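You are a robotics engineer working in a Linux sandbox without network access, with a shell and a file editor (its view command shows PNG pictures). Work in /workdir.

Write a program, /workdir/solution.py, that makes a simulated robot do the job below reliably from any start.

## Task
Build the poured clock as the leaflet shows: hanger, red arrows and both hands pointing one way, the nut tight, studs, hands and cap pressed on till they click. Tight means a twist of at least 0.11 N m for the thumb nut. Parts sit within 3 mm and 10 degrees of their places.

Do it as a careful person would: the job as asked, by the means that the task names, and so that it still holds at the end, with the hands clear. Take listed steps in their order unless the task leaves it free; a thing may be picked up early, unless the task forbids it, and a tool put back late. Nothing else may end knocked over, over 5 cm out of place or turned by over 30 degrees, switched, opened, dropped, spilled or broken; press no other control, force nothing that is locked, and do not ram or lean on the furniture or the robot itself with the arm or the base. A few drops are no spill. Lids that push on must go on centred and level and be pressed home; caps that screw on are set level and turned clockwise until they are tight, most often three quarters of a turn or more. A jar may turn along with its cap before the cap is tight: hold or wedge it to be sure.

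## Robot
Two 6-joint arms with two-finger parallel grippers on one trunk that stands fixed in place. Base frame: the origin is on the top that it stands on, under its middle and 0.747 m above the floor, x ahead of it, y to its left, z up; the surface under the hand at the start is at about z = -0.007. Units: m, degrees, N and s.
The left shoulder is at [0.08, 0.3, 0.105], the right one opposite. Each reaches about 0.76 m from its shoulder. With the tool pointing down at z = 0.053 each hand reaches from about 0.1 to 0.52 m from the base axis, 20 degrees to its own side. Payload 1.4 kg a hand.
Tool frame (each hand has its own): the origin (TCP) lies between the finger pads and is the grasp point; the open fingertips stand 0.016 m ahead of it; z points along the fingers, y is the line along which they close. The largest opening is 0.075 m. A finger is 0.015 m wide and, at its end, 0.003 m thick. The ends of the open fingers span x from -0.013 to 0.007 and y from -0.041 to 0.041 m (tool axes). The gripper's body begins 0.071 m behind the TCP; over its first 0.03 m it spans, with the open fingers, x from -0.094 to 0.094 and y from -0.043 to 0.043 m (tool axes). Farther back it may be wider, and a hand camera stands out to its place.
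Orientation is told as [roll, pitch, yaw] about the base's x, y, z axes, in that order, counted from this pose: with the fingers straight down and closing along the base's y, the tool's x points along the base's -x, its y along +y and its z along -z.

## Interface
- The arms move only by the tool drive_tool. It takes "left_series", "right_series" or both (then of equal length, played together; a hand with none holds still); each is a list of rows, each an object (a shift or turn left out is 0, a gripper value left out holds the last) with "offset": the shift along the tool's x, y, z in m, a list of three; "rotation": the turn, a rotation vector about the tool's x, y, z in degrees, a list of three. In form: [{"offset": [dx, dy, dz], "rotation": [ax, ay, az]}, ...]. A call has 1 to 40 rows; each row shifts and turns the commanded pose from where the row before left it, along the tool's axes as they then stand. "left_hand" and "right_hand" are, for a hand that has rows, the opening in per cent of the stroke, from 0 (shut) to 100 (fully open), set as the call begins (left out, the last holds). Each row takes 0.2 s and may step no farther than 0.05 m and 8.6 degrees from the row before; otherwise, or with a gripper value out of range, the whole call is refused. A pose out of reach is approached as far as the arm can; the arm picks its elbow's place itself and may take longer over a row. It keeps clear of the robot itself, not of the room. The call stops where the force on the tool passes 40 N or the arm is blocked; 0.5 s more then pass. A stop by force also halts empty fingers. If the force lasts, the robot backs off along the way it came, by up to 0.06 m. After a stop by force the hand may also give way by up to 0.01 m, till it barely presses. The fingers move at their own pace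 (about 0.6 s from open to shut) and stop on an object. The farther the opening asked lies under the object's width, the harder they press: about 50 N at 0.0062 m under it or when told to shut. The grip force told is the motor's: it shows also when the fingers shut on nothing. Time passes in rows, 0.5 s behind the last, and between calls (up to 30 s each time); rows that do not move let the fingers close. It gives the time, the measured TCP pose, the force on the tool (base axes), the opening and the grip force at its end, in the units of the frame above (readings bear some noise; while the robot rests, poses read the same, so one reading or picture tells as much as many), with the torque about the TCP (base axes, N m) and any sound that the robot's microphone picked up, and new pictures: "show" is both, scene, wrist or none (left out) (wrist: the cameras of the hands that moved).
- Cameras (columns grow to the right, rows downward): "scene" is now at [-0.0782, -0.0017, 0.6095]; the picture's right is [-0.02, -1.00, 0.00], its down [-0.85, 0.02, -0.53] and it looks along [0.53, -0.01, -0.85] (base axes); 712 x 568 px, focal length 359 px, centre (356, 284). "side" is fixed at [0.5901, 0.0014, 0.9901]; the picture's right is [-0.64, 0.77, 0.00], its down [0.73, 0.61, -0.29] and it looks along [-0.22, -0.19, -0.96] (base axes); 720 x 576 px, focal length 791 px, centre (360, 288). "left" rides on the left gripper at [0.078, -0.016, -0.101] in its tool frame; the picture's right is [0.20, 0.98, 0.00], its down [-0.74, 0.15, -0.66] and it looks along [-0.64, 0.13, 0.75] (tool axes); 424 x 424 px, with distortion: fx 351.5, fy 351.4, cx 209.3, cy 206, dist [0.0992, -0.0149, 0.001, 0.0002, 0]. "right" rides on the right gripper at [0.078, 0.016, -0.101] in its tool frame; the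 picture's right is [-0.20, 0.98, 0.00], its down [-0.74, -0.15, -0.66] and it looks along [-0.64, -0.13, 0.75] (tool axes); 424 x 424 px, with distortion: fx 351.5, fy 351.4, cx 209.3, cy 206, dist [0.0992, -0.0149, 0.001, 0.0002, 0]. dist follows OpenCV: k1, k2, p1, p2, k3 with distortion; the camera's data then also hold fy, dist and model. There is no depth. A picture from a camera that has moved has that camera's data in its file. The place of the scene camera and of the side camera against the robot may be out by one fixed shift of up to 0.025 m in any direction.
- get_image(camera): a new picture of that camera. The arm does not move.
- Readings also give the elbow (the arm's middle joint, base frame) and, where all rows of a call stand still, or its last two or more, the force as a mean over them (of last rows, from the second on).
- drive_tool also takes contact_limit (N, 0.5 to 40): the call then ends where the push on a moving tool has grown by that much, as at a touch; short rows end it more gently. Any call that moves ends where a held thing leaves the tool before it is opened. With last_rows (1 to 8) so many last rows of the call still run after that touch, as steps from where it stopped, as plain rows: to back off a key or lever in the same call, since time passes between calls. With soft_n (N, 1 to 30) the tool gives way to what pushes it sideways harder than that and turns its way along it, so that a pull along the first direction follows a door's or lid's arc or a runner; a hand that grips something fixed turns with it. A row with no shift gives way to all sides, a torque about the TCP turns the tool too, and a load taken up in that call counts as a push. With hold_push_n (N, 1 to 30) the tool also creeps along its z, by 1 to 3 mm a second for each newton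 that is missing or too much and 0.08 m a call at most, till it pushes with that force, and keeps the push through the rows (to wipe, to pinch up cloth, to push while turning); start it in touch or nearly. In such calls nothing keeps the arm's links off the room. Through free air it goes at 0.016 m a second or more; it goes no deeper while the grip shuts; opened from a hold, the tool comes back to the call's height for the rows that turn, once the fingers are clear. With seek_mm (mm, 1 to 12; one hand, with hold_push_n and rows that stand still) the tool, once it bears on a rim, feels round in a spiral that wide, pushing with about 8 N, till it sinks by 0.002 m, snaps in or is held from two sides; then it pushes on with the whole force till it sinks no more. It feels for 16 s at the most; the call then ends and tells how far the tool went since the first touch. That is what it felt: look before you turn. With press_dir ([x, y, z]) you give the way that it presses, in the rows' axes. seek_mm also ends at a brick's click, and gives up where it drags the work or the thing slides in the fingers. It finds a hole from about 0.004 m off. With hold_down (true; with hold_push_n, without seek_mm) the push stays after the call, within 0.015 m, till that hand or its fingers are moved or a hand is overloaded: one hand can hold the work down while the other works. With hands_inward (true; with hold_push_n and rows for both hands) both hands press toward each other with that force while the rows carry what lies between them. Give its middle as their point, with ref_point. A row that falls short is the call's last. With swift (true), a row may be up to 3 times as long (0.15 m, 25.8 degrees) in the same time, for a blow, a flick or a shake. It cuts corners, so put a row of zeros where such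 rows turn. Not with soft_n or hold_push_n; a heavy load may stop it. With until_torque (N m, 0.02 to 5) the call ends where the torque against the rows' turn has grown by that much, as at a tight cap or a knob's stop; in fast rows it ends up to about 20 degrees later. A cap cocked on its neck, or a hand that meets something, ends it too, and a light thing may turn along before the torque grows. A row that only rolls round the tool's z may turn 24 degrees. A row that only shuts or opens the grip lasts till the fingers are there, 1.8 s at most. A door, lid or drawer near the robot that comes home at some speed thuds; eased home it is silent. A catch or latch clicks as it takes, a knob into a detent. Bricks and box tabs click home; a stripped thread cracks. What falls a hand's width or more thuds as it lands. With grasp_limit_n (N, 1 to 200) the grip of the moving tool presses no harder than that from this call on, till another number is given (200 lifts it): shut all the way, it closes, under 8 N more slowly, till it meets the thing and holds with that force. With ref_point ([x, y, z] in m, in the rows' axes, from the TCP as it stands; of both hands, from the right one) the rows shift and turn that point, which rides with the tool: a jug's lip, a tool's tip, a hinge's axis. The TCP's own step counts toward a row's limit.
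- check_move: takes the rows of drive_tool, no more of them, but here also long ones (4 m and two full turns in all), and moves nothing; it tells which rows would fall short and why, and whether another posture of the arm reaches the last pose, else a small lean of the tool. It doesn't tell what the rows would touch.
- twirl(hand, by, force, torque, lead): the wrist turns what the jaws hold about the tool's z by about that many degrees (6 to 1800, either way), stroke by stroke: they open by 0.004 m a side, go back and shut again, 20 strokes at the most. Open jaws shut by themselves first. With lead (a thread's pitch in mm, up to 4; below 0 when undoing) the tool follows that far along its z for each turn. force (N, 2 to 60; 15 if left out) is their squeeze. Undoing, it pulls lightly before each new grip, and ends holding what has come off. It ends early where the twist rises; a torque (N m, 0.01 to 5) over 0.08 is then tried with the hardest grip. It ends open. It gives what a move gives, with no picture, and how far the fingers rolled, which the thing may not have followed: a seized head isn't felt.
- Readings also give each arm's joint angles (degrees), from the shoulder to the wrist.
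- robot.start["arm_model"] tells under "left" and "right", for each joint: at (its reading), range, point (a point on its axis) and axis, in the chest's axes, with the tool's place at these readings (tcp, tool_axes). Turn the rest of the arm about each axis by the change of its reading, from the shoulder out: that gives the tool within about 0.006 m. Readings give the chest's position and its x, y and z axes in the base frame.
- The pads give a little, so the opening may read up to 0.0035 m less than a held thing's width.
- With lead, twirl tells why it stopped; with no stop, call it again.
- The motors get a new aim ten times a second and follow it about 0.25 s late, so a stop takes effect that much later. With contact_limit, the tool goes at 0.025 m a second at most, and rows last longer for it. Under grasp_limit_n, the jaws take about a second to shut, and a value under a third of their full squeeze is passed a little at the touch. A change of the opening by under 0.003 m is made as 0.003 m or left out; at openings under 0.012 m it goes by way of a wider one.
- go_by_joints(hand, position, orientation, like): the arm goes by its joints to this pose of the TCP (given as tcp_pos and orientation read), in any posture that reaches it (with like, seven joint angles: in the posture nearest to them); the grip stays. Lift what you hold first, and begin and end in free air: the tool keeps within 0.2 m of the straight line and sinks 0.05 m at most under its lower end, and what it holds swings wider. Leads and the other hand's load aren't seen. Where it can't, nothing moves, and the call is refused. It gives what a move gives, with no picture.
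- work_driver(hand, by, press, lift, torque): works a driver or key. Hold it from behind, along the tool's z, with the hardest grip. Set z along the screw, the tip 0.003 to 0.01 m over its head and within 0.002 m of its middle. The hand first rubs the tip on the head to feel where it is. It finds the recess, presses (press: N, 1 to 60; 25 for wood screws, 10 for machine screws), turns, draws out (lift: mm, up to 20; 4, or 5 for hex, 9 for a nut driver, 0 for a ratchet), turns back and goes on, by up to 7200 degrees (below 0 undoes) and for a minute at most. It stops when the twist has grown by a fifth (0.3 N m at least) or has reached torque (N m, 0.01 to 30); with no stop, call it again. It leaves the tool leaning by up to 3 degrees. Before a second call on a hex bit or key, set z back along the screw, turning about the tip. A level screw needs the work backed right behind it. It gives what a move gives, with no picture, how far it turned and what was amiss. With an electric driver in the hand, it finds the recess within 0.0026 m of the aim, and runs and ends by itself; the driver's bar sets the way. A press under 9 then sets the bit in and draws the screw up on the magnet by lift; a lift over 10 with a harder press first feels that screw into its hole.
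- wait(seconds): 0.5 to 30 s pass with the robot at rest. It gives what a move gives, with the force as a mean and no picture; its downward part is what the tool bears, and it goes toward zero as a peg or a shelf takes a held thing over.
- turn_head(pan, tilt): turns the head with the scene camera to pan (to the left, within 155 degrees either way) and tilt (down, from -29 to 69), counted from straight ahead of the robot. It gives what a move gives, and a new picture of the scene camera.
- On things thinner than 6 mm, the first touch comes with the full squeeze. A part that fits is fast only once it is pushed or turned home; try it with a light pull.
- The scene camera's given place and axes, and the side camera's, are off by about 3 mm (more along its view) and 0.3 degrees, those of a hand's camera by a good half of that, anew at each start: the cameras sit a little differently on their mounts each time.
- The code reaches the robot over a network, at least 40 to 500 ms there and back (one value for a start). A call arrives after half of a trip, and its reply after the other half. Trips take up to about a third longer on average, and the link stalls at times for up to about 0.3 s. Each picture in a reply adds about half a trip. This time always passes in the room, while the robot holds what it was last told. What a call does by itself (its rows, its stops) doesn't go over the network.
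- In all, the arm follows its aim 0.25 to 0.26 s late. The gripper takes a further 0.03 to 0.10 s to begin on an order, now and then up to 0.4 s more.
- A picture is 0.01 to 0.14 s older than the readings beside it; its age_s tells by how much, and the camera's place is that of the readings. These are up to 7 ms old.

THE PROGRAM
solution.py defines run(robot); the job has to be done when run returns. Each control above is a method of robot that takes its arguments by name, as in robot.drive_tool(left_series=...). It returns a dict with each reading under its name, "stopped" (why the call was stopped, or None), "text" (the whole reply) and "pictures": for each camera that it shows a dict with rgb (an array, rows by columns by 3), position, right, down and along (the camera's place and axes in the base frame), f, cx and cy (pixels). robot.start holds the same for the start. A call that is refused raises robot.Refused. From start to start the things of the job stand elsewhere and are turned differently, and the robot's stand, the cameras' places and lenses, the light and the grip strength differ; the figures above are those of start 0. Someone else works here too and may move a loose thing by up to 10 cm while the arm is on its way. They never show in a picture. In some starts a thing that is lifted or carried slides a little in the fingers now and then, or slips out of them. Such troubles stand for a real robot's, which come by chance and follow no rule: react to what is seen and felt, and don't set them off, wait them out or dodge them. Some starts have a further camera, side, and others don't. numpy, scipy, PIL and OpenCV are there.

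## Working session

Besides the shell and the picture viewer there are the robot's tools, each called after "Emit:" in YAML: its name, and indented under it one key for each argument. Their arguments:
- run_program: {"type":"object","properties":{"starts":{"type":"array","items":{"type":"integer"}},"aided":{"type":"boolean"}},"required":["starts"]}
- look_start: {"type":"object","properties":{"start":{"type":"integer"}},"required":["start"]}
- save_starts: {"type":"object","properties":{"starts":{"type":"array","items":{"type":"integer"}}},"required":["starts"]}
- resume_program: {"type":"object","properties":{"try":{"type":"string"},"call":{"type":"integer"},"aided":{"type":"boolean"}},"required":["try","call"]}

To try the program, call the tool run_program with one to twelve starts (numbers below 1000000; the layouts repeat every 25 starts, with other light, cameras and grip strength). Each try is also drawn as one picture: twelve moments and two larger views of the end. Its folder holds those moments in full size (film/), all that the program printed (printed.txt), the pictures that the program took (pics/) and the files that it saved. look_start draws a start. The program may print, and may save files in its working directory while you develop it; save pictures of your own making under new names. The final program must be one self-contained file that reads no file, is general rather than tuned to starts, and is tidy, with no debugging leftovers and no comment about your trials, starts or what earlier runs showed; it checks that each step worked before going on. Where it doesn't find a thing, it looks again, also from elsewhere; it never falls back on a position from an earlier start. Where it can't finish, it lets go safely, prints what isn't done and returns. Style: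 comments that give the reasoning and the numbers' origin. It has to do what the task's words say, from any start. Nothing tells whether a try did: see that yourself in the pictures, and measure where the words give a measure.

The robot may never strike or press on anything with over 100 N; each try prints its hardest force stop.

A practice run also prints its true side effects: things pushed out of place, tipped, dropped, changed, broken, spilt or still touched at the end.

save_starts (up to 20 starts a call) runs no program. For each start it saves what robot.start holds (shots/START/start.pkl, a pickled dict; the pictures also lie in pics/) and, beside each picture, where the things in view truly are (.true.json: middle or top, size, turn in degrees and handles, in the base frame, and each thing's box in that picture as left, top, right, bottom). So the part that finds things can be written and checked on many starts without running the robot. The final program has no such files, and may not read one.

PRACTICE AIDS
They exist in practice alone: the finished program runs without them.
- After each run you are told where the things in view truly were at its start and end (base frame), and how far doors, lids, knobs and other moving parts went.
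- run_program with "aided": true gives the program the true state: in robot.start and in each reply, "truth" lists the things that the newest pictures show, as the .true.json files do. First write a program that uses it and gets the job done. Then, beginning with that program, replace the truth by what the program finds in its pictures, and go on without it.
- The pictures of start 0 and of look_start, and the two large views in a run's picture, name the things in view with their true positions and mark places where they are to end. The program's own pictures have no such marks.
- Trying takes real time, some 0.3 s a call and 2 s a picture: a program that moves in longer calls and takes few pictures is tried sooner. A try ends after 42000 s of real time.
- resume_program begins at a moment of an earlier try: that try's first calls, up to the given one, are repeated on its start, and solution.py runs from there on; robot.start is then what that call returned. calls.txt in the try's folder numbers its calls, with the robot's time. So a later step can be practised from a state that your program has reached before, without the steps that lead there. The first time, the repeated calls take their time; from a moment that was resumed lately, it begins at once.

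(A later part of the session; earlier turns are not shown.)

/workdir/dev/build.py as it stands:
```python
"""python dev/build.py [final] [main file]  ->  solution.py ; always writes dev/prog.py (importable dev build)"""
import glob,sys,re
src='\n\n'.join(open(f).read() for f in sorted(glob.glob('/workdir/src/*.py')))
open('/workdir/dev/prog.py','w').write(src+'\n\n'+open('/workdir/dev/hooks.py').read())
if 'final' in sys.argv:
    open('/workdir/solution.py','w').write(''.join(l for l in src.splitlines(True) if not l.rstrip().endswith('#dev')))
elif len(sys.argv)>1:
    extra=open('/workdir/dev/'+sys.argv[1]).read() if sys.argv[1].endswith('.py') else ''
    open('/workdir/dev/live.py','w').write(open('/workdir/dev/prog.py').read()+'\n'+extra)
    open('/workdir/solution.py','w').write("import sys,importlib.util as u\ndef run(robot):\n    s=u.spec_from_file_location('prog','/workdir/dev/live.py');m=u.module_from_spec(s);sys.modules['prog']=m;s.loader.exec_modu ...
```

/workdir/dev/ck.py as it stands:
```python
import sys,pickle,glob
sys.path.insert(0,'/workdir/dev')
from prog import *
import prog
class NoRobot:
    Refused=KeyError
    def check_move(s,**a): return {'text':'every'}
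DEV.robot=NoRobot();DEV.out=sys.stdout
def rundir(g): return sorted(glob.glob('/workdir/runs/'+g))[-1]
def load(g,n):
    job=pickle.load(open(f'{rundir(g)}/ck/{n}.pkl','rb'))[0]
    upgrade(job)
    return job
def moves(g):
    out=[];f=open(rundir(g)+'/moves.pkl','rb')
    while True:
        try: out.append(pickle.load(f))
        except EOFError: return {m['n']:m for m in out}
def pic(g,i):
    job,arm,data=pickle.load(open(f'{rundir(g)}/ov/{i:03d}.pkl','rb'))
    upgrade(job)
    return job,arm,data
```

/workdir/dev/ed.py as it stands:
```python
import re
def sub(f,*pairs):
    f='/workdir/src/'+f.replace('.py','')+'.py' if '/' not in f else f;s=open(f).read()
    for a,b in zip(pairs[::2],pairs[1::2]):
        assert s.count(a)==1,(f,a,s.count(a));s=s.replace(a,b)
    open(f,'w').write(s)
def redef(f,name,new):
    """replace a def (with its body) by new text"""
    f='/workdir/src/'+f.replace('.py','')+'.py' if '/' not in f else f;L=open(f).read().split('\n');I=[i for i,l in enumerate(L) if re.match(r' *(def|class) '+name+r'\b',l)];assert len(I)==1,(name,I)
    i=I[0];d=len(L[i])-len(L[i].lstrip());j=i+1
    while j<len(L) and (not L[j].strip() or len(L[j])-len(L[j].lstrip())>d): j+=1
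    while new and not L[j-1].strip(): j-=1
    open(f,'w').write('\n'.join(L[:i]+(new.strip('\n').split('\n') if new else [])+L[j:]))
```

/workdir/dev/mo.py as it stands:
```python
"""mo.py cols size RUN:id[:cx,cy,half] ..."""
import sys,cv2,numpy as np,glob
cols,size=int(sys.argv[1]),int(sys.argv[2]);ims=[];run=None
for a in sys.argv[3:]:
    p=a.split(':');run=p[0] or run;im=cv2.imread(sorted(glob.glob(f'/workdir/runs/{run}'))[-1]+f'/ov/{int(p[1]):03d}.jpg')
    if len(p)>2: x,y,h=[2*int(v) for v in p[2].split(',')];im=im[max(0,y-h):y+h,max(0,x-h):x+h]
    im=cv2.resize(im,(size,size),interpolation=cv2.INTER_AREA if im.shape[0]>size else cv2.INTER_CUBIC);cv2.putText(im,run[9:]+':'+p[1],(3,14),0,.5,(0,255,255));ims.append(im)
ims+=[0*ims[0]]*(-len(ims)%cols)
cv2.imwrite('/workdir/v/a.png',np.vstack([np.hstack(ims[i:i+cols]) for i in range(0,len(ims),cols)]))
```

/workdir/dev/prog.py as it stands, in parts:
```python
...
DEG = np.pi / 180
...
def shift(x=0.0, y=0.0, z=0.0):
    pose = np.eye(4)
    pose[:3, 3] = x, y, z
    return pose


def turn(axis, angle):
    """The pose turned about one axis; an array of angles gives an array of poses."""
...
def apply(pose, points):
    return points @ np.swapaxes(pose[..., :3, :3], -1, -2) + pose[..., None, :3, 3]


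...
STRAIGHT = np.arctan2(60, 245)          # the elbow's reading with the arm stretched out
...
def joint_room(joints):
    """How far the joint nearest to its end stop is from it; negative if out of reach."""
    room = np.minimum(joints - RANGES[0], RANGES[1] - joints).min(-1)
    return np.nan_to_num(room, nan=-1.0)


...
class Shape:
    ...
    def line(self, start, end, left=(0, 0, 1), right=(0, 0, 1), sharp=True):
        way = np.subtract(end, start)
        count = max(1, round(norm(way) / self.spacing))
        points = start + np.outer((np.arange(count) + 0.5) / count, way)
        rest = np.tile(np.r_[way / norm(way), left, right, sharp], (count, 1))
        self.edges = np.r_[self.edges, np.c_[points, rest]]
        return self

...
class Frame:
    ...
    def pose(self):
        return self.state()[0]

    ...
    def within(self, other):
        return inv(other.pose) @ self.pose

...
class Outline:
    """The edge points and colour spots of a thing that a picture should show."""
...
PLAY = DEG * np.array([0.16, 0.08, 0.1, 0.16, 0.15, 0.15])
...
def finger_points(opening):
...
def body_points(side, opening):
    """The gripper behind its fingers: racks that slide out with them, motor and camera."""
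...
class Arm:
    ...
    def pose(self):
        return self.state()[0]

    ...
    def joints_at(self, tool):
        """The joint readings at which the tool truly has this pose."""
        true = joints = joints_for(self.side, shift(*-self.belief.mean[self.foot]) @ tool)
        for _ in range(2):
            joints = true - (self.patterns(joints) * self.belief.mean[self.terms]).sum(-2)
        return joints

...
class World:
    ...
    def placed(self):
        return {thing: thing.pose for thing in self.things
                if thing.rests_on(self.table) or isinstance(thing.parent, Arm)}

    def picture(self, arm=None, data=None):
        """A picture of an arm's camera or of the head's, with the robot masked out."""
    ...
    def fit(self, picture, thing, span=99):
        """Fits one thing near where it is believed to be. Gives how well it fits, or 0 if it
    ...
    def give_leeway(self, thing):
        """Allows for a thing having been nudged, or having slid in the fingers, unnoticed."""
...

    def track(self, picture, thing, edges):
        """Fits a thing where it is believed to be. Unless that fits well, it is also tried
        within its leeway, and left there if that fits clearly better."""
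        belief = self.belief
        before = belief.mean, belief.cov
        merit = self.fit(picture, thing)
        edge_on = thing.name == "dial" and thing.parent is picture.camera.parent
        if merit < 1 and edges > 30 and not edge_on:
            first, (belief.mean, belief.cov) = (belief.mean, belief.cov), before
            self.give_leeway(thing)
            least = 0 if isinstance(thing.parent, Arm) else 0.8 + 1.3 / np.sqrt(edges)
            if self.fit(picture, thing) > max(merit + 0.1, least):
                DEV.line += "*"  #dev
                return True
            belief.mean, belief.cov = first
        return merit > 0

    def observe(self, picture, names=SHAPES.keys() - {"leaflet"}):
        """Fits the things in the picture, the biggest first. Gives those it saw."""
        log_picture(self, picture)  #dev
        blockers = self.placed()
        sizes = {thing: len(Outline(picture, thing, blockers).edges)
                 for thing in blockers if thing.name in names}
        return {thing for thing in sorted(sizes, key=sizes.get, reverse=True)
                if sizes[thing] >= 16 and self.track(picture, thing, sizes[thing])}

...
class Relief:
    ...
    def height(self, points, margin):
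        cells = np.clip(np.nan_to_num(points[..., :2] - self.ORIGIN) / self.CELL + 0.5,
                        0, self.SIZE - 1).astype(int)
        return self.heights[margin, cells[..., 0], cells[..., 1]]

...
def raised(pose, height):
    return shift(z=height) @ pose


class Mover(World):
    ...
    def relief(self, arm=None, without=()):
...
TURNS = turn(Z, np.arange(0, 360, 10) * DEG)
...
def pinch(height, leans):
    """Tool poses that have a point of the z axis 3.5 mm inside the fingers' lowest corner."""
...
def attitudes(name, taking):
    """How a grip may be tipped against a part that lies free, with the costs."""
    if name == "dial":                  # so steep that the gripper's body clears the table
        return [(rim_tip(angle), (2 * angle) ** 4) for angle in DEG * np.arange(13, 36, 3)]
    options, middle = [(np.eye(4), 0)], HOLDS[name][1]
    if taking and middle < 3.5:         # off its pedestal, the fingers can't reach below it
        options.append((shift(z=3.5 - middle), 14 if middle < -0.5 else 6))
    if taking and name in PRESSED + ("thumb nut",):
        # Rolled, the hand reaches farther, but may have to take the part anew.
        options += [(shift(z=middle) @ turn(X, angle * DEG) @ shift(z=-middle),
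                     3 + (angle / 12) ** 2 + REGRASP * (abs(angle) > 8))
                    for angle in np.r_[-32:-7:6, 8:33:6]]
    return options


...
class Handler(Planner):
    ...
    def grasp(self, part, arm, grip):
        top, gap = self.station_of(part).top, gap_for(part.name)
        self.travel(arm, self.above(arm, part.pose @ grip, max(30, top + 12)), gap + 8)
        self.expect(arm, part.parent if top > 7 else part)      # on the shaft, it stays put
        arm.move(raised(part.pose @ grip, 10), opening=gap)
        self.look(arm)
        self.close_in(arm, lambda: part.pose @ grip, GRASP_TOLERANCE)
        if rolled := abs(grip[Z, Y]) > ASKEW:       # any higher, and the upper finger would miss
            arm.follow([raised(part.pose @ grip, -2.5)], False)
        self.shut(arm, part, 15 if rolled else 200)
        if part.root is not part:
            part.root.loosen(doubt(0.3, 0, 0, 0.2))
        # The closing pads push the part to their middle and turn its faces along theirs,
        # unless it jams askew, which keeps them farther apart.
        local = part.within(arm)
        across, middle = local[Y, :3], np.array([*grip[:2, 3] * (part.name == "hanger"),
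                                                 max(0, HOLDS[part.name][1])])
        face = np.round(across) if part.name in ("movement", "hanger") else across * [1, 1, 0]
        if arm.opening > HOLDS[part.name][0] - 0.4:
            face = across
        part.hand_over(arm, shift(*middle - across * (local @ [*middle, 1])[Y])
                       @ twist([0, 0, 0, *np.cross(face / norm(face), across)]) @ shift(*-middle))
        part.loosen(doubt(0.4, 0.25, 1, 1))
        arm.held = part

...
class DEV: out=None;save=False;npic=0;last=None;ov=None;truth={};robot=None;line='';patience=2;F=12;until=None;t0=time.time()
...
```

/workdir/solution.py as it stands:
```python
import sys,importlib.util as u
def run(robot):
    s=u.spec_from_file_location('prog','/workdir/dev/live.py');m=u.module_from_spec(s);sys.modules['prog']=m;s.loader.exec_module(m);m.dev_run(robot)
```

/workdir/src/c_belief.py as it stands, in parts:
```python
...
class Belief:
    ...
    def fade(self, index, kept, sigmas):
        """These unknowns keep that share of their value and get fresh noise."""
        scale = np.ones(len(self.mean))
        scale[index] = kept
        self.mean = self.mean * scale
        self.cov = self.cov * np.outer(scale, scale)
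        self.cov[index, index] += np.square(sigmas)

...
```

View /workdir/v/a.png

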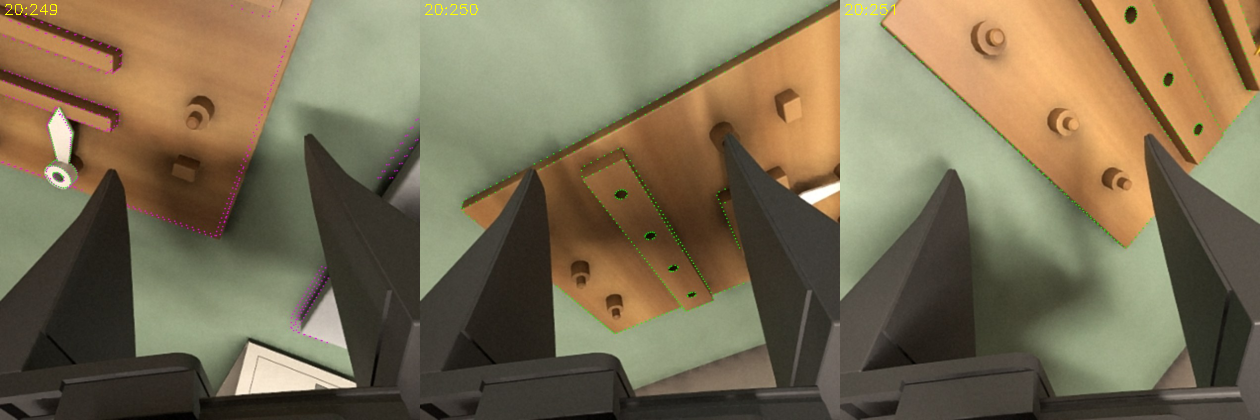

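```bash
cd /workdir/dev; ./E <<'X'
from ck import *
DEV.out=None
for run in ('054_start15','055_start20'):
  for f in sorted(glob.glob(f'/workdir/runs/{run}/ov/*.pkl')):
    i=int(f[-7:-4]);j,arm,data=pic(run,i)
    if arm is None or abs(arm.joints[5])<1.3 or arm.held: continue
    p=j.picture(arm,data);b=j.kit['board']
    if len(Outline(p,b,j.placed()).edges)<120: continue
    j.belief.cov=j.belief.cov.copy();j.belief.cov[arm.play,arm.play]+=(0.7*DEG)**2
    m=j.fit(p,b);print(run[:3],i,(arm.joints/DEG).round(),'play',j.belief.mean[arm.play]/DEG,'droop',(arm.pattern[1]/DEG)[3:],DEV.line);DEV.line=''
j=load('055_start20',sorted(int(os.path.basename(f)[:-4]) for f in glob.glob('/workdir/runs/055_start20/ck/*'))[1])
arm=j.arms[1];s=[x for x in j.studs if x not in j.done][0];relief=j.relief(arm,[s]);print(s.pose[:3,3],s.within(j.kit['board'])[:3,3],j.table.pose[2,3])
tools=pinch(11,np.r_[30:66:2]*DEG)
for roll in (-60,-50,-44,-38,-32,-20,20,32,38,44,50,60):
    T=(s.pose@TURNS[:,None]@shift(z=11)@turn(X,roll*DEG)@shift(z=-11)@tools).reshape(-1,4,4)
    q=arm.joints_at(np.array([T,raised(T,10)]));room=np.minimum(joint_room(q),np.nan_to_num(q[...,2])-STRAIGHT).min(0);T=T[room>3*DEG]
    if not len(T): print(roll,'unreachable');continue
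    def cl(P): P=apply(T,P);return (P[...,2]-relief.height(P,0)).min(1)
    b,f=cl(body_points(-1,23)),cl(finger_points(23));k=np.argmax(np.minimum(b-5,f));print(roll,len(T),'body %.1f fingers %.1f'%(b[k],f[k]),'best body %.1f'%b.max())
X
```

```text
054 211 [-14.  51.  41.  63. -14.  77.] play [-0.06  0.03  0.06 -0.06 -0.16 -0.23] droop [ 0.36  0.18 -0.02]  boar(342 0.93 0.8 m0.4)
054 230 [ -8.  54.  50.  37.  -3. 102.] play [ 0.04 -0.12 -0.01  0.01 -0.31 -0.18] droop [ 0.41  0.07 -0.03]  boar(201 0.94 0.9 m0.5)
055 253 [ -9.  68.  26.  51.  13. -97.] play [-0.56  0.65 -0.26 -0.53 -0.02 -0.02] droop [ 0.4  -0.16  0.03]  boar(166 0.93 0.8 m1.5)
055 256 [ -9.  72.  18.  55.  13. -98.] play [-0.56  0.89 -0.3  -1.2   0.13 -0.05] droop [ 0.4  -0.16  0.03]  boar(163 0.79 0.8 m2.3)
055 259 [ -9.  73.  17.  55.  13. -98.] play [-0.59  0.97 -0.23 -1.17  0.06 -0.05] droop [ 0.4  -0.16  0.03]  boar(168 0.81 0.8 m2.3)
[ 735.42 -493.68   -1.25] [123.31  32.64  -0.35] -1.2452480084460524
-60 151 body 0.4 fingers -4.4 best body 0.4
-50 130 body 9.4 fingers -2.1 best body 9.4
-44 110 body 10.4 fingers -1.3 best body 14.6
-38 81 body 6.0 fingers -0.5 best body 6.0
-32 56 body -9.1 fingers 0.4 best body -9.1
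-20 32 body -19.5 fingers 2.7 best body -19.5
20 31 body -13.5 fingers 2.7 best body -13.5
32 55 body 2.8 fingers 0.4 best body 2.8
38 81 body 16.1 fingers -0.5 best body 16.1
44 110 body 13.2 fingers -1.3 best body 21.0
50 132 body 3.1 fingers -2.1 best body 13.7
60 154 body -2.2 fingers -3.3 best body -0.1
```

```bash
cd /workdir/dev; cat > rl.py <<'X'
from ck import *
DEV.out=None
for run in sys.argv[1:]:
  last={}
  for f in sorted(glob.glob(f'/workdir/runs/{run}/ov/*.pkl')):
    i=int(f[-7:-4]);j,arm,data=pic(run,i)
    if arm is None or abs(arm.joints[5])<0.9 or -arm.pose[2,2]>0.9 or arm.held is j.kit['dial'] or i<14: continue
    if abs(last.get(arm.side,0)-arm.joints).max()<0.2: continue
    p=j.picture(arm,data);b=max((j.kit[k] for k in ('board','holder','dial') if j.kit[k].parent),key=lambda b:len(Outline(p,b,j.placed()).edges))
    if len(Outline(p,b,j.placed()).edges)<100: continue
    last[arm.side]=arm.joints
    j.belief.cov=j.belief.cov.copy();j.belief.cov[arm.play,arm.play]+=(4*PLAY)**2;a=arm.pose
    m=j.fit(p,b);print(run[-2:],i,arm.name[0],(arm.joints/DEG).round().astype(int),(j.belief.mean[arm.play]/DEG).round(1),(arm.pose-a)[:3,3].round(1),DEV.line[1:-12]);DEV.line=''
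X
./E rl.py 049_start20 055_start20 049_start15 054_start15 049_start0 049_start11 | cut -c1-130
```

```text
20 15 r [ 31   4 119  44  27  55] [ 0.  -0.2 -0.   0.4  0.5  0.1] [-0.5 -1.8  0.9] hold(224 0.
20 70 r [ 25 -16 136  48  28  60] [ 0.  -0.  -0.  -0.1  0.5 -0.1] [ 0.9 -1.   0.5] boar(147 0.
20 91 r [-13  59  34  69 -31 -56] [ 0.1 -0.1  0.1 -0.  -0.2  0.1] [0.1 1.3 1. ] boar(131 0.
20 115 l [-89  -5 164 -43 -42  69] [-0.   0.  -0.2  0.   0.1  0.3] [-0.3 -1.9  0.8] dial(150 0.
20 155 l [-75  57  62  -9 -66  67] [ 0.1  0.   0.  -0.4 -0.1  0.4] [1.2 0.7 0.5] boar(160 0.
20 253 r [ -9  68  26  51  13 -97] [-0.6  0.5  0.1 -0.7 -0.  -0.1] [ 0.1 -6.4 -4. ] boar(166 0.
15 66 r [  0  60  29  74 -19 -52] [ 0.1  0.   0.   0.1  0.1 -0. ] [-0.4  0.6 -0.3] boar(138 0.
15 68 r [  0  57  42  64 -19 -53] [-0.1 -0.   0.1 -0.2 -0.   0.1] [ 0.3  0.1 -0.4] boar(154 0.
15 69 r [  0  60  30  74 -19 -53] [-0.  -0.1  0.1  0.  -0.  -0.1] [-0.2  0.7  0.2] boar(132 0.
15 70 r [25 23 83 61 28 58] [-0.1 -0.1  0.   0.1  0.1  0.1] [ 0.  -1.2  0.6] hold(231 0.
15 107 r [-18  -1 159 -47 -56  69] [ 0.1 -0.  -0.1 -0.  -0.1  0.3] [0.2 0.4 0.9] dial(242 0.
15 211 r [-14  51  41  63 -14  77] [-0.1  0.   0.  -0.  -0.1 -0.2] [-0.2 -0.1 -0.4] boar(342 0.
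15 230 r [ -8  54  50  37  -3 102] [ 0.  -0.1 -0.   0.  -0.3 -0.2] [-0.   1.4  1.5] boar(202 0.
15 247 r [ 55  -2 131  32  37  55] [-0.1  0.1  0.4  0.5  0.8 -0.1] [-0.3 -5.6 -1.8] dial(136 0.
15 268 r [  8  23  86  63 -40 -79] [-0.2 -0.1  0.  -0.   0.2  0.1] [ 0.6 -1.6  0.6] dial(121 0.
15 285 r [  7  30  77  77 -45 -96] [-0.1 -0.  -0.1 -0.1  0.1  0.1] [ 0.9 -1.   0.2] dial(111 0.
t0 16 r [ 30   9 114  39  26  55] [-0.2 -0.   0.  -0.  -0.  -0.2] [ 0.6 -1.3  0.2] boar(212 0.
t0 68 l [-34 -11 168 -30  41 -63] [ 0.4 -0.2  0.2 -0.5  0.3  0.1] [-0.8  2.2  1.3] dial(204 0.
t0 70 l [-39   4 164 -42  37 -66] [ 0.1 -0.   0.1 -0.1 -0.1  0.1] [ 0.6  0.8 -0.5] dial(186 0.
t0 90 l [ -72   -4  163  -45  -58 -104] [ 0.6  0.2 -0.4  0.2  0.5  0.3] [ 2.7 -0.8  0.3] dial(276 0.
11 14 r [ 73  11 111  44  26  64] [-0.   0.1 -0.   0.4  0.3 -0.3] [ 0.6 -2.  -0.5] hold(122 0.
11 75 r [ 78  50  92 -27  53 104] [-0.   0.1  0.1  0.2 -0.2 -0. ] [-0.4 -0.3 -2.8] dial(113 0.
11 96 r [ 49  51  74 -16 -33  71] [ 0.   0.1 -0.  -0.1  0.1 -0.2] [ 0.1  0.5 -0.6] dial(189 0.
11 109 r [ 75  45  94 -21  37 104] [ 0.5  0.1  0.5 -0.6  0.6  0.3] [-3.5 -0.2 -1.4] dial(139 0.
11 130 r [ 25  47  82  -2 -77  56] [ 0.1 -0.1 -0.1 -0.1  0.1  0. ] [-0.2  1.1  1. ] dial(217 0.
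```

```bash
cd /workdir/dev; ./E <<'X'
from ed import *
sub('i_planning','''        options += [(shift(z=middle) @ turn(X, angle * DEG) @ shift(z=-middle),''','''        options += [(shift(z=middle + (angle / 32) ** 2) @ turn(X, angle * DEG) @ shift(z=-middle),''','np.r_[-32:-7:6, 8:33:6]','np.r_[-44:-7:6, 8:45:6]')
sub('j_handling','raised(part.pose @ grip, -2.5)','raised(part.pose @ grip, -3.5)')
sub('f_world','def track(self, picture, thing, edges):','def track(self, picture, thing, edges, biggest):',
'''            self.give_leeway(thing)
''','''            self.give_leeway(thing)
            if biggest and edges > 100 and isinstance(arm := picture.camera.parent, Arm):
                belief.fade(arm.play, 1, 2.5 * PLAY)    # it may be the arm, in a posture new to it
''','''self.track(picture, thing, sizes[thing])}''','''self.track(picture, thing, sizes[thing],
                                                     sizes[thing] == max(sizes.values()))}''')
X
sed -n 1,50p ../src/c_belief.py
```

```text
# ------------------------------------------------------------------ what is known, and how well

def doubt(xy=0.0, z=0.0, tilt=0.0, yaw=0.0, lying=np.eye(4)):
    """Standard deviations of a pose, in the axes of a thing that lies so. Angles in degrees."""
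    return abs([[xy, xy, z], [tilt * DEG, tilt * DEG, yaw * DEG]] @ lying[:3, :3]).ravel()


class Belief:
    """One Kalman filter over all unknowns, so that what a picture tells of one thing also
    corrects the arm that took it and everything that arm has seen before."""

    def __init__(self):
        self.mean = np.zeros(0)
        self.cov = np.zeros((0, 0))

    def add(self, sigmas):
        index = len(self.mean) + np.arange(len(sigmas))
        self.mean = np.pad(self.mean, (0, len(index)))
        self.cov = np.pad(self.cov, (0, len(index)))
        self.fade(index, 0, sigmas)
        return index

    def fade(self, index, kept, sigmas):
        """These unknowns keep that share of their value and get fresh noise."""
        scale = np.ones(len(self.mean))
        scale[index] = kept
        self.mean = self.mean * scale
        self.cov = self.cov * np.outer(scale, scale)
        self.cov[index, index] += np.square(sigmas)

    def gain(self, rows):
        """Kalman gain for measurement rows that are scaled to unit noise."""
        spread = self.cov @ rows.T
        return spread @ inv(rows @ spread + np.eye(len(rows)))

    def update(self, rows, misses):
        gain = self.gain(rows)
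        self.mean = self.mean + gain @ misses
        cov = self.cov - gain @ (rows @ self.cov)
        self.cov = (cov + cov.T) / 2


class Frame:
    """A pose that is known, with some doubt, relative to a parent frame."""

    def __init__(self, belief, parent, local, sigmas):
        self.belief, self.parent, self.local = belief, parent, local
        self.index = belief.add(sigmas)

    def state(self):
```

```bash
cd /workdir/dev; python build.py run; echo "049_start20 786" > resume.txt
```

```text
(no output)
```

Emit:
resume_program:
  try: "049_start20"
  call: 786
  aided: true

```text
start 20: the program ran to its end; ended at 1161 s after 103 calls; force stops 0; side effects: none; picture: runs/056_start20/film.png
truly, at the start (base frame, m): clock holder middle [0.496, -0.216, 0.015], turned -40.0 degrees; clock movement middle [0.148, -0.194, 0.027], turned 162.0 degrees; steel hanger middle [0.615, -0.357, 0.017], turned -44.0 degrees; rubber washer middle [0.518, -0.457, 0.018], turned -134.0 degrees; poured dial middle [0.3, -0.035, 0.036], turned -72.0 degrees; steel washer middle [0.554, -0.492, 0.018], turned -134.0 degrees; thumb nut middle [0.59, -0.527, 0.021], turned -134.0 degrees; hour stud middle [0.66, -0.251, 0.006], turned -15.0 degrees; hour stud middle [0.361, -0.185, 0.006], turned -158.0 degrees; hour stud middle [0.731, -0.499, 0.006], turned -61.0 degrees; hour stud middle [0.647, -0.299, 0.006], turned 136.0 degrees; hour hand middle [0.674, -0.39, 0.02], turned 136.0 degrees; minute hand middle [0.7, -0.435, 0.02], turned 136.0 degrees; red cap middle [0.293, -0.258, 0.005], turned 109.0 degrees; wooden puck middle [0.3, -0.035, 0.016], turned -112.0 degrees; leaflet middle [0.578, 0.024, 0.131], turned -43.0 degrees
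truly, at the end (base frame, m): clock holder middle [0.496, -0.216, 0.015], turned -40.0 degrees; clock movement middle [0.488, -0.226, 0.039], turned -40.0 degrees; poured dial middle [0.487, -0.226, 0.034], turned -43.0 degrees; thumb nut middle [0.488, -0.226, 0.042], turned -123.0 degrees; hour stud middle [0.531, -0.267, 0.039], turned -48.0 degrees; hour stud middle [0.446, -0.269, 0.039], turned -171.0 degrees; hour stud middle [0.163, -0.006, 0.005], turned 75.0 degrees; hour stud middle [0.443, -0.185, 0.039], turned 134.0 degrees; hour hand middle [0.674, -0.39, 0.02], turned 136.0 degrees; minute hand middle [0.7, -0.434, 0.02], turned 136.0 degrees; red cap middle [0.293, -0.258, 0.005], turned 109.0 degrees
the stud is not seen where it should be
the stud is not seen where it should be
the stud is not seen where it should be
Stopping: the stud could not be put in its place.
Not done: stud, hour hand, minute hand, cap
```

```bash
cd /workdir/dev; grep -v "check\|route" ../runs/056_start20/log.txt | sed 's/lag.*op/op/' | cut -c1-140 | sed -n '19,62p'
```

```text
  c807 r 11r at [ 719.4 -491.6   45.7] op 31.0 {'right_hand': 41.333333333333336}  
   p254:  boar!(68 0.25 0.7 m2.2) boar!(63 0.60 0.7 m1.6) minu!(45 0.62 0.9 m2.5) minu!(46 0.65 0.9 m2.5) stud!(47 0.64 0.8 m4.3) stud!(46 0
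TROUBLE the stud is not seen where it should be
== trouble call 808 real 32s cpu 5s
  c809 r 3r at [ 719.5 -491.8   43.7] op 42.9 {'right_hand': 57.333333333333336}  
  c810 r 11r at [ 701.6 -486.8  101.3] op 42.9   
  c811 r 15r at [ 441.1 -244.1  146.2] op 74.8 {'right_hand': 100.0}  
   p255:  dial(296 0.88 0.9 m2.9) hold(143 0.83 0.9 m1.8) thum(69 0.94 0.9 m0.8) boar(57 1.00 0.8 m0.4) stud(34 0.94 0.7 m0.8) stud(36 0.97 
  c813 r 16r at [ 687.4 -479.6   69.5] op 74.8 {'right_hand': 100.0}  
   p256:  boar(167 0.66 0.8 m5.0) boar(172 0.90 0.8 m4.0)* minu(117 0.97 0.9 m0.7) hour(32 0.94 0.5 m0.9) stud(35 1.00 0.9 m0.4)=2.87 stud(3
  c815 r 23r at [ 671.  -459.1   54.7] op 74.8 {'right_hand': 100.0}  
   p257:  boar!(153 0.54 0.8 m3.8) boar(154 0.86 0.8 m1.7)* minu(127 0.92 1.0 m1.4) stud(28 1.00 0.3 m1.8)=2.51 stud!(30 0.57 0.4 m2.0) stud
   TRUE stud [ 731. -499.    6.] z [-1. 12.] yaw -61.0 tilt 0 | est [ 732.1 -496.9    5.6] yaw 0.0 tilt 0.0
plan stud right lean 44 way 28 tip 13 cost 22.7 pick 17.6 1 stations
  c817 r 11r at [ 723.7 -492.9   52.1] op 30.7 {'right_hand': 41.333333333333336}  
   p258:  boar(81 0.62 0.8 m2.2) boar!(80 0.57 0.8 m0.9) stud!(50 0.46 0.9 m4.5) stud!(51 0.33 1.0 m1.4) minu!(25 0.20 0.5 m0.6)
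TROUBLE the stud is not seen where it should be
== trouble call 818 real 49s cpu 8s
  c819 r 3r at [ 724.6 -494.4   50.4] op 42.9 {'right_hand': 56.93333333333333}  
  c820 r 11r at [ 706.3 -489.7  108.4] op 42.9   
  c821 r 18r at [ 441.4 -244.   145.6] op 74.8 {'right_hand': 100.0}  
   p259:  dial(288 0.88 0.9 m1.8) hold(141 0.83 0.8 m1.1) thum(75 0.96 0.9 m0.7) boar(53 0.98 0.8 m1.2) stud(34 1.00 0.7 m0.2) stud(32 1.00 
  c823 r 16r at [ 687.6 -480.    65.2] op 74.8 {'right_hand': 100.0}  
   p260:  boar(171 0.62 0.8 m4.2) boar(175 0.92 0.8 m3.2)* minu(109 0.99 1.0 m0.3) hour(31 0.84 0.4 m0.5) hour(31 0.81 0.4 m0.5) stud(37 1.0
  c825 r 21r at [ 660.5 -483.3   58.8] op 74.8 {'right_hand': 100.0}  
   p261:  boar(179 0.62 0.8 m1.9) boar(181 0.85 0.5 m1.3)* minu(121 0.97 1.0 m1.3) stud(38 1.00 0.3 m2.2)=2.47 stud!(31 0.71 0.5 m3.5) stud!
   TRUE stud [ 731. -499.    6.] z [-1. 12.] yaw -61.0 tilt 0 | est [ 732.7 -495.5    5.7] yaw 0.0 tilt 0.0
plan stud right lean 45 way 31 tip 12 cost 23.2 pick 17.7 1 stations
  c827 r 10r at [ 722.5 -490.5   53. ] op 30.7 {'right_hand': 41.333333333333336}  
   p262:  boar(49 0.67 0.7 m2.9) boar!(49 0.63 0.7 m1.1) stud(45 0.67 0.9 m2.9) stud!(48 0.50 0.9 m1.0) minu!(30 0.47 0.9 m0.7) minu(30 0.87
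  c829 r 3r at [ 722.4 -495.8   31.1] op 22.6 {'right_hand': 30.666666666666668}  
   p263:  boar(74 0.65 0.7 m2.7) boar(75 0.67 0.7 m2.2) stud(50 0.90 0.4 m1.9) minu(51 0.94 0.9 m2.9)
  c831 r 2r at [ 722.3 -498.4   20. ] op 22.6   
   p264:  boar(74 0.69 0.7 m1.3) boar(75 0.87 0.7 m1.6)* minu(65 0.92 0.9 m1.9) stud(50 0.90 0.3 m2.1) stud(48 0.92 0.3 m0.6)
   miss [0.13 4.36 0.82]
  c833 r 2r at [ 722.1 -494.2   21. ] op 22.6   
   p265:  boar(79 0.82 0.7 m1.4) minu(66 0.97 0.9 m1.7) stud(50 0.88 0.2 m1.5) stud(49 0.92 0.2 m0.4)
   miss [1.3  2.6  0.04]
  c835 r 2r at [ 723.7 -492.8   21.8] op 22.6   
   p266:  boar(77 0.78 0.7 m1.6) boar(77 0.79 0.7 m1.3) minu(71 0.85 0.9 m0.8) stud(45 0.91 0.3 m1.1)
   miss [-0.92 -0.17  0.39]
  c837 r 2r at [ 724.2 -491.3   20.5] op 22.6   
  c838 r 3r at [ 723.9 -492.6   18.2] op 13.6 {'grasp_limit_n': 15, 'right_hand': 0.0}  
  c839 r 3r at [ 724.  -492.2   18. ] op 13.6 {'right_hand': 0.0}  
```

```bash
cd /workdir/dev; grep -v "check\|route" ../runs/056_start20/log.txt | sed 's/lag.*op/op/' | cut -c1-140 | sed -n '63,200p' | grep -v "^  c" | head -40; cat armfit.py | head -50
```

```text
   p267:  boar!(65 0.57 0.8 m2.1) boar!(65 0.62 0.8 m1.2) minu(50 0.86 0.9 m2.3) stud(45 0.91 0.2 m1.2)
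   in hand [-0.91  1.2   2.47 -0.63  1.13  0.21]
   TRUE stud [ 733. -499.   27.] z [20. 34.] yaw -61.0 tilt 3 | est [ 733.8 -492.4   29.2] yaw 0.2 tilt 1.2
== held stud call 841 real 76s cpu 11s
plan stud right lean 58 way 34 tip 9 cost 12.6 pick 11.6 19 stations
   p268:  stud(46 0.80 0.2 m1.2) stud!(41 0.44 0.8 m1.8) puck(27 1.00 0.7 m2.3)
   p269:  stud(46 0.91 0.2 m0.7) puck(16 1.00 0.5 m1.8)
   miss [1.81 1.37 2.26]
   touch 2.2
   p270:  puck(18 1.00 0.8 m2.2) stud!(37 0.35 0.3 m1.1) stud!(45 0.44 0.2 m1.8) stud!(41 0.39 0.2 m1.3) stud!(46 0.37 0.6 m0.9) stud!(40 0.
   p271:  puck(64 0.81 0.7 m1.3) puck(62 0.82 0.7 m1.8) stud!(46 0.43 0.5 m0.6) stud(38 0.71 0.8 m2.1)=2.08 stud!(38 0.58 0.7 m3.1) stud!(38
   TRUE stud [163.  -6.   5.] z [-3. 13.] yaw 75.0 tilt 92 | est [161.1  -2.7   4.9] yaw 163.7 tilt 90.0
   TRUE stud [163.  -6.   5.] z [-3. 13.] yaw 75.0 tilt 92 | est [161.1  -2.7   4.9] yaw 163.7 tilt 90.0
== put stud call 862 real 98s cpu 16s
   p272:  stud!(41 0.34 0.4 m1.6) stud!(49 0.39 0.7 m1.9) stud!(47 0.53 0.5 m1.3) stud!(46 0.50 0.5 m1.3) stud!(46 0.43 0.6 m1.6) stud!(47 0
   TRUE stud [163.  -6.   5.] z [-3. 13.] yaw 75.0 tilt 92 | est [159.9  -2.6   4.8] yaw 165.7 tilt 90.0
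plan stud right lean 51 way 18 tip 7 cost 10.6 pick 0.8 19 stations
   p273:  puck(71 0.72 0.8 m2.3) puck(73 0.85 0.8 m1.8)* dial!(65 0.60 0.0 m2.3) dial(67 0.85 0.1 m5.1) hold!(58 0.66 -0.0 m2.3) hold(53 0.8
TROUBLE the stud is not seen where it should be
== trouble call 879 real 111s cpu 19s
end 889 calls 273 pictures real 117s cpu 19s
from geo import *;from runs import *
import sys
P=pics(4)+pics(5)[12:25];G,C,obj=pickle.load(open('geo.pkl','rb'));Q=pickle.load(open('geoq.pkl','rb'))
def torque(h,q):
    Pt,A,T=frames(h,q);masses=[(1,1.4,(Pt[1]+Pt[2])/2),(2,1.0,(Pt[2]+Pt[3])/2),(3,0.45,(Pt[3]+Pt[4])/2-0.04*A[4]),(4,0.4,Pt[4]),(5,0.7,Pt[4]+0.075*A[5]+0.005*T[:3,0])]
    return np.array([sum(m*9.81*np.cross(c-Pt[j],[0,0,-1])@A[j] for k,m,c in masses if k>=j) for j in range(6)])
def model(h,q,x,dq=0,d=0):
    t=torque(h,q)
    return exp6(x[18:24])@fk(h,q+x[:6]+x[6:12]*t+dq+x[24:30]*d+x[30:36]*np.tanh(t/0.03)+x[36:42]*(q-rad([0,20,90,70,0,0])))@MOUNT[h]@exp6(x[12:18])
for h in SIDE:
  I=[i for i in Q if P[i]['h']==h and Q[i][0]>0.62 and Q[i][1]>80];q={i:readq(P[i]) for i in range(len(P)) if P[i]['h']==h}
  d={i:np.tanh((ik(h,P[i]['cmd'])-q[i])/0.001) for i in q}
  for name,k,bl,gb,sc in (('off',1e-6,1e-6,1e-6,1e-6),('+grav',1,1e-6,1e-6,1e-6),('+scale',1,1e-6,1e-6,1),('+gb',1,1e-6,1,1e-6),('+dir',1,1,1,1e-6)):
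    pr=np.r_[[.04]*6,k*np.array([1e-4,.005,.005,.02,.02,.02]),[.002]*3,[.004]*3,[.001]*3,[1e-5]*3,[.005*bl]*6,[.005*gb]*6,[.02*sc]*6]
    W={i:np.linalg.cholesky(inv(Q[i][2]*0.5+np.diag([.0003**2]*3+[.001**2]*3))).T for i in I}
    x,r=gn(lambda x:np.r_[np.concatenate([W[i]@log6(inv(C[i])@model(h,q[i],x,0,d[i])) for i in I]),x/pr],np.zeros(42),3,6*len(I),c=2)
    D=np.array([deg(ik(h,inv(exp6(x[18:24]))@C[i]@inv(MOUNT[h]@exp6(x[12:18])))-ik(h,inv(exp6(x[18:24]))@model(h,q[i],x,0,d[i])@inv(MOUNT[h]@exp6(x[12:18])))) for i in I])
    E=np.array([(C[i]@inv(MOUNT[h]))[:3,3]-(model(h,q[i],x,0,d[i])@inv(MOUNT[h]))[:3,3] for i in I])*1e3
    print(h,name,len(I),'chi',np.median(abs(r[:6*len(I)])).round(2),'jres',np.median(abs(D),0)*1.48,'tcp',np.median(abs(E),0)*1.48)
    if name in('+grav','+dir'): print('   off',deg(x[:6]),'k',deg(x[6:12]),'mount',x[12:15]*1e3,deg(x[15:18]),'base',x[18:21]*1e3,'bl',deg(x[24:30]),'gb',deg(x[30:36]))
  for i in q:
    if i not in I: C[i]=model(h,q[i],x,0,d[i])
if len(sys.argv)>1:
  G.update({k:G0[k] for k in 'mz mw d1 d2 d3 d4 d5 z1 z2 z3 z4 z5'.split()});G.update(hz=12,mz=17,mab=14,mat=25,z1=35,z2=41,z3=47,z4=53)
  pickle.dump((G,C,obj),open('geo.pkl','wb'))
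```

```bash
cd /workdir/dev; ./E mo.py 3 420 056_start20:254 :258 :263 :270 :272 :273; ./E <<'X'
from ck import *
DEV.out=None
for run,ids in (('049_start20',(12,30,100,200,247)),('056_start20',(253,262,273))):
  for i in ids:
    j,_,d=pic(run,i);a=j.arms[1];m=j.belief.mean;s=np.sqrt(np.diag(j.belief.cov))
    print(i,'off',m[a.terms[0]]/DEG,'droop',m[a.terms[1]].round(1),'cam',(m[a.camera.index]*[1,1,1,57,57,57]),'foot',m[a.foot].round(1))
print('sig',s[a.terms[0]]/DEG,s[a.camera.index]*[1,1,1,57,57,57]);print(m[a.terms[2:]]/DEG,d['f'],d['cx'],d['cy'],d['dist'])
X
```

```text
12 off [ 0.44 -0.9  -0.21 -2.29  0.23  2.75] droop [1.  0.9 1.  1.  1.1 1. ] cam [-0.81 -0.16 -1.39 -0.04  0.12 -0.03] foot [-8.2 -0.6 -0.7]
30 off [ 0.54 -0.79 -0.07 -2.49  0.42  2.81] droop [1.  0.9 1.  1.  1.1 1. ] cam [-0.67 -0.24 -1.12 -0.07  0.06 -0.04] foot [-6.5 -0.9  0.4]
100 off [ 0.7  -0.7  -0.14 -2.53  0.29  2.91] droop [1.  0.9 1.  1.  0.9 1. ] cam [-0.59 -0.42 -0.39 -0.14  0.04 -0.04] foot [-7.  -2.   1.5]
200 off [ 0.68 -0.67 -0.04 -2.65  0.31  2.92] droop [1.  0.9 1.  1.  0.9 1. ] cam [-0.64 -0.37 -0.28 -0.11  0.07 -0.05] foot [-7.2 -2.   2.2]
247 off [ 0.65 -0.68 -0.01 -2.65  0.32  2.89] droop [1.  0.9 1.  0.9 0.9 1. ] cam [-0.64 -0.33 -0.21 -0.09  0.07 -0.04] foot [-7.2 -1.8  2.2]
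253 off [ 0.66 -0.69 -0.06 -2.58  0.32  2.9 ] droop [1.  0.9 1.  0.9 0.8 1. ] cam [-0.66 -0.33 -0.23 -0.09  0.08 -0.05] foot [-7.2 -1.9  2.1]
262 off [ 0.46 -0.7  -0.08 -2.56  0.31  2.9 ] droop [1.  0.9 1.  0.8 0.8 1. ] cam [-0.66 -0.33 -0.26 -0.09  0.08 -0.05] foot [-7.8 -1.1  2.1]
273 off [ 0.58 -0.7  -0.07 -2.57  0.32  2.92] droop [1.  0.9 1.  0.8 0.8 1. ] cam [-0.66 -0.34 -0.28 -0.09  0.08 -0.05] foot [-8.3 -2.4  2.1]
sig [0.08 0.13 0.13 0.09 0.03 0.07] [0.13 0.09 0.15 0.03 0.05 0.05]
[[ 0.08 -0.06  0.04  0.09  0.21  0.09]
 [ 0.19  0.37  0.24  0.2  -0.07  0.02]] 351.5 209.3 206.0 [ 0.1  -0.01  0.    0.    0.  ]
```

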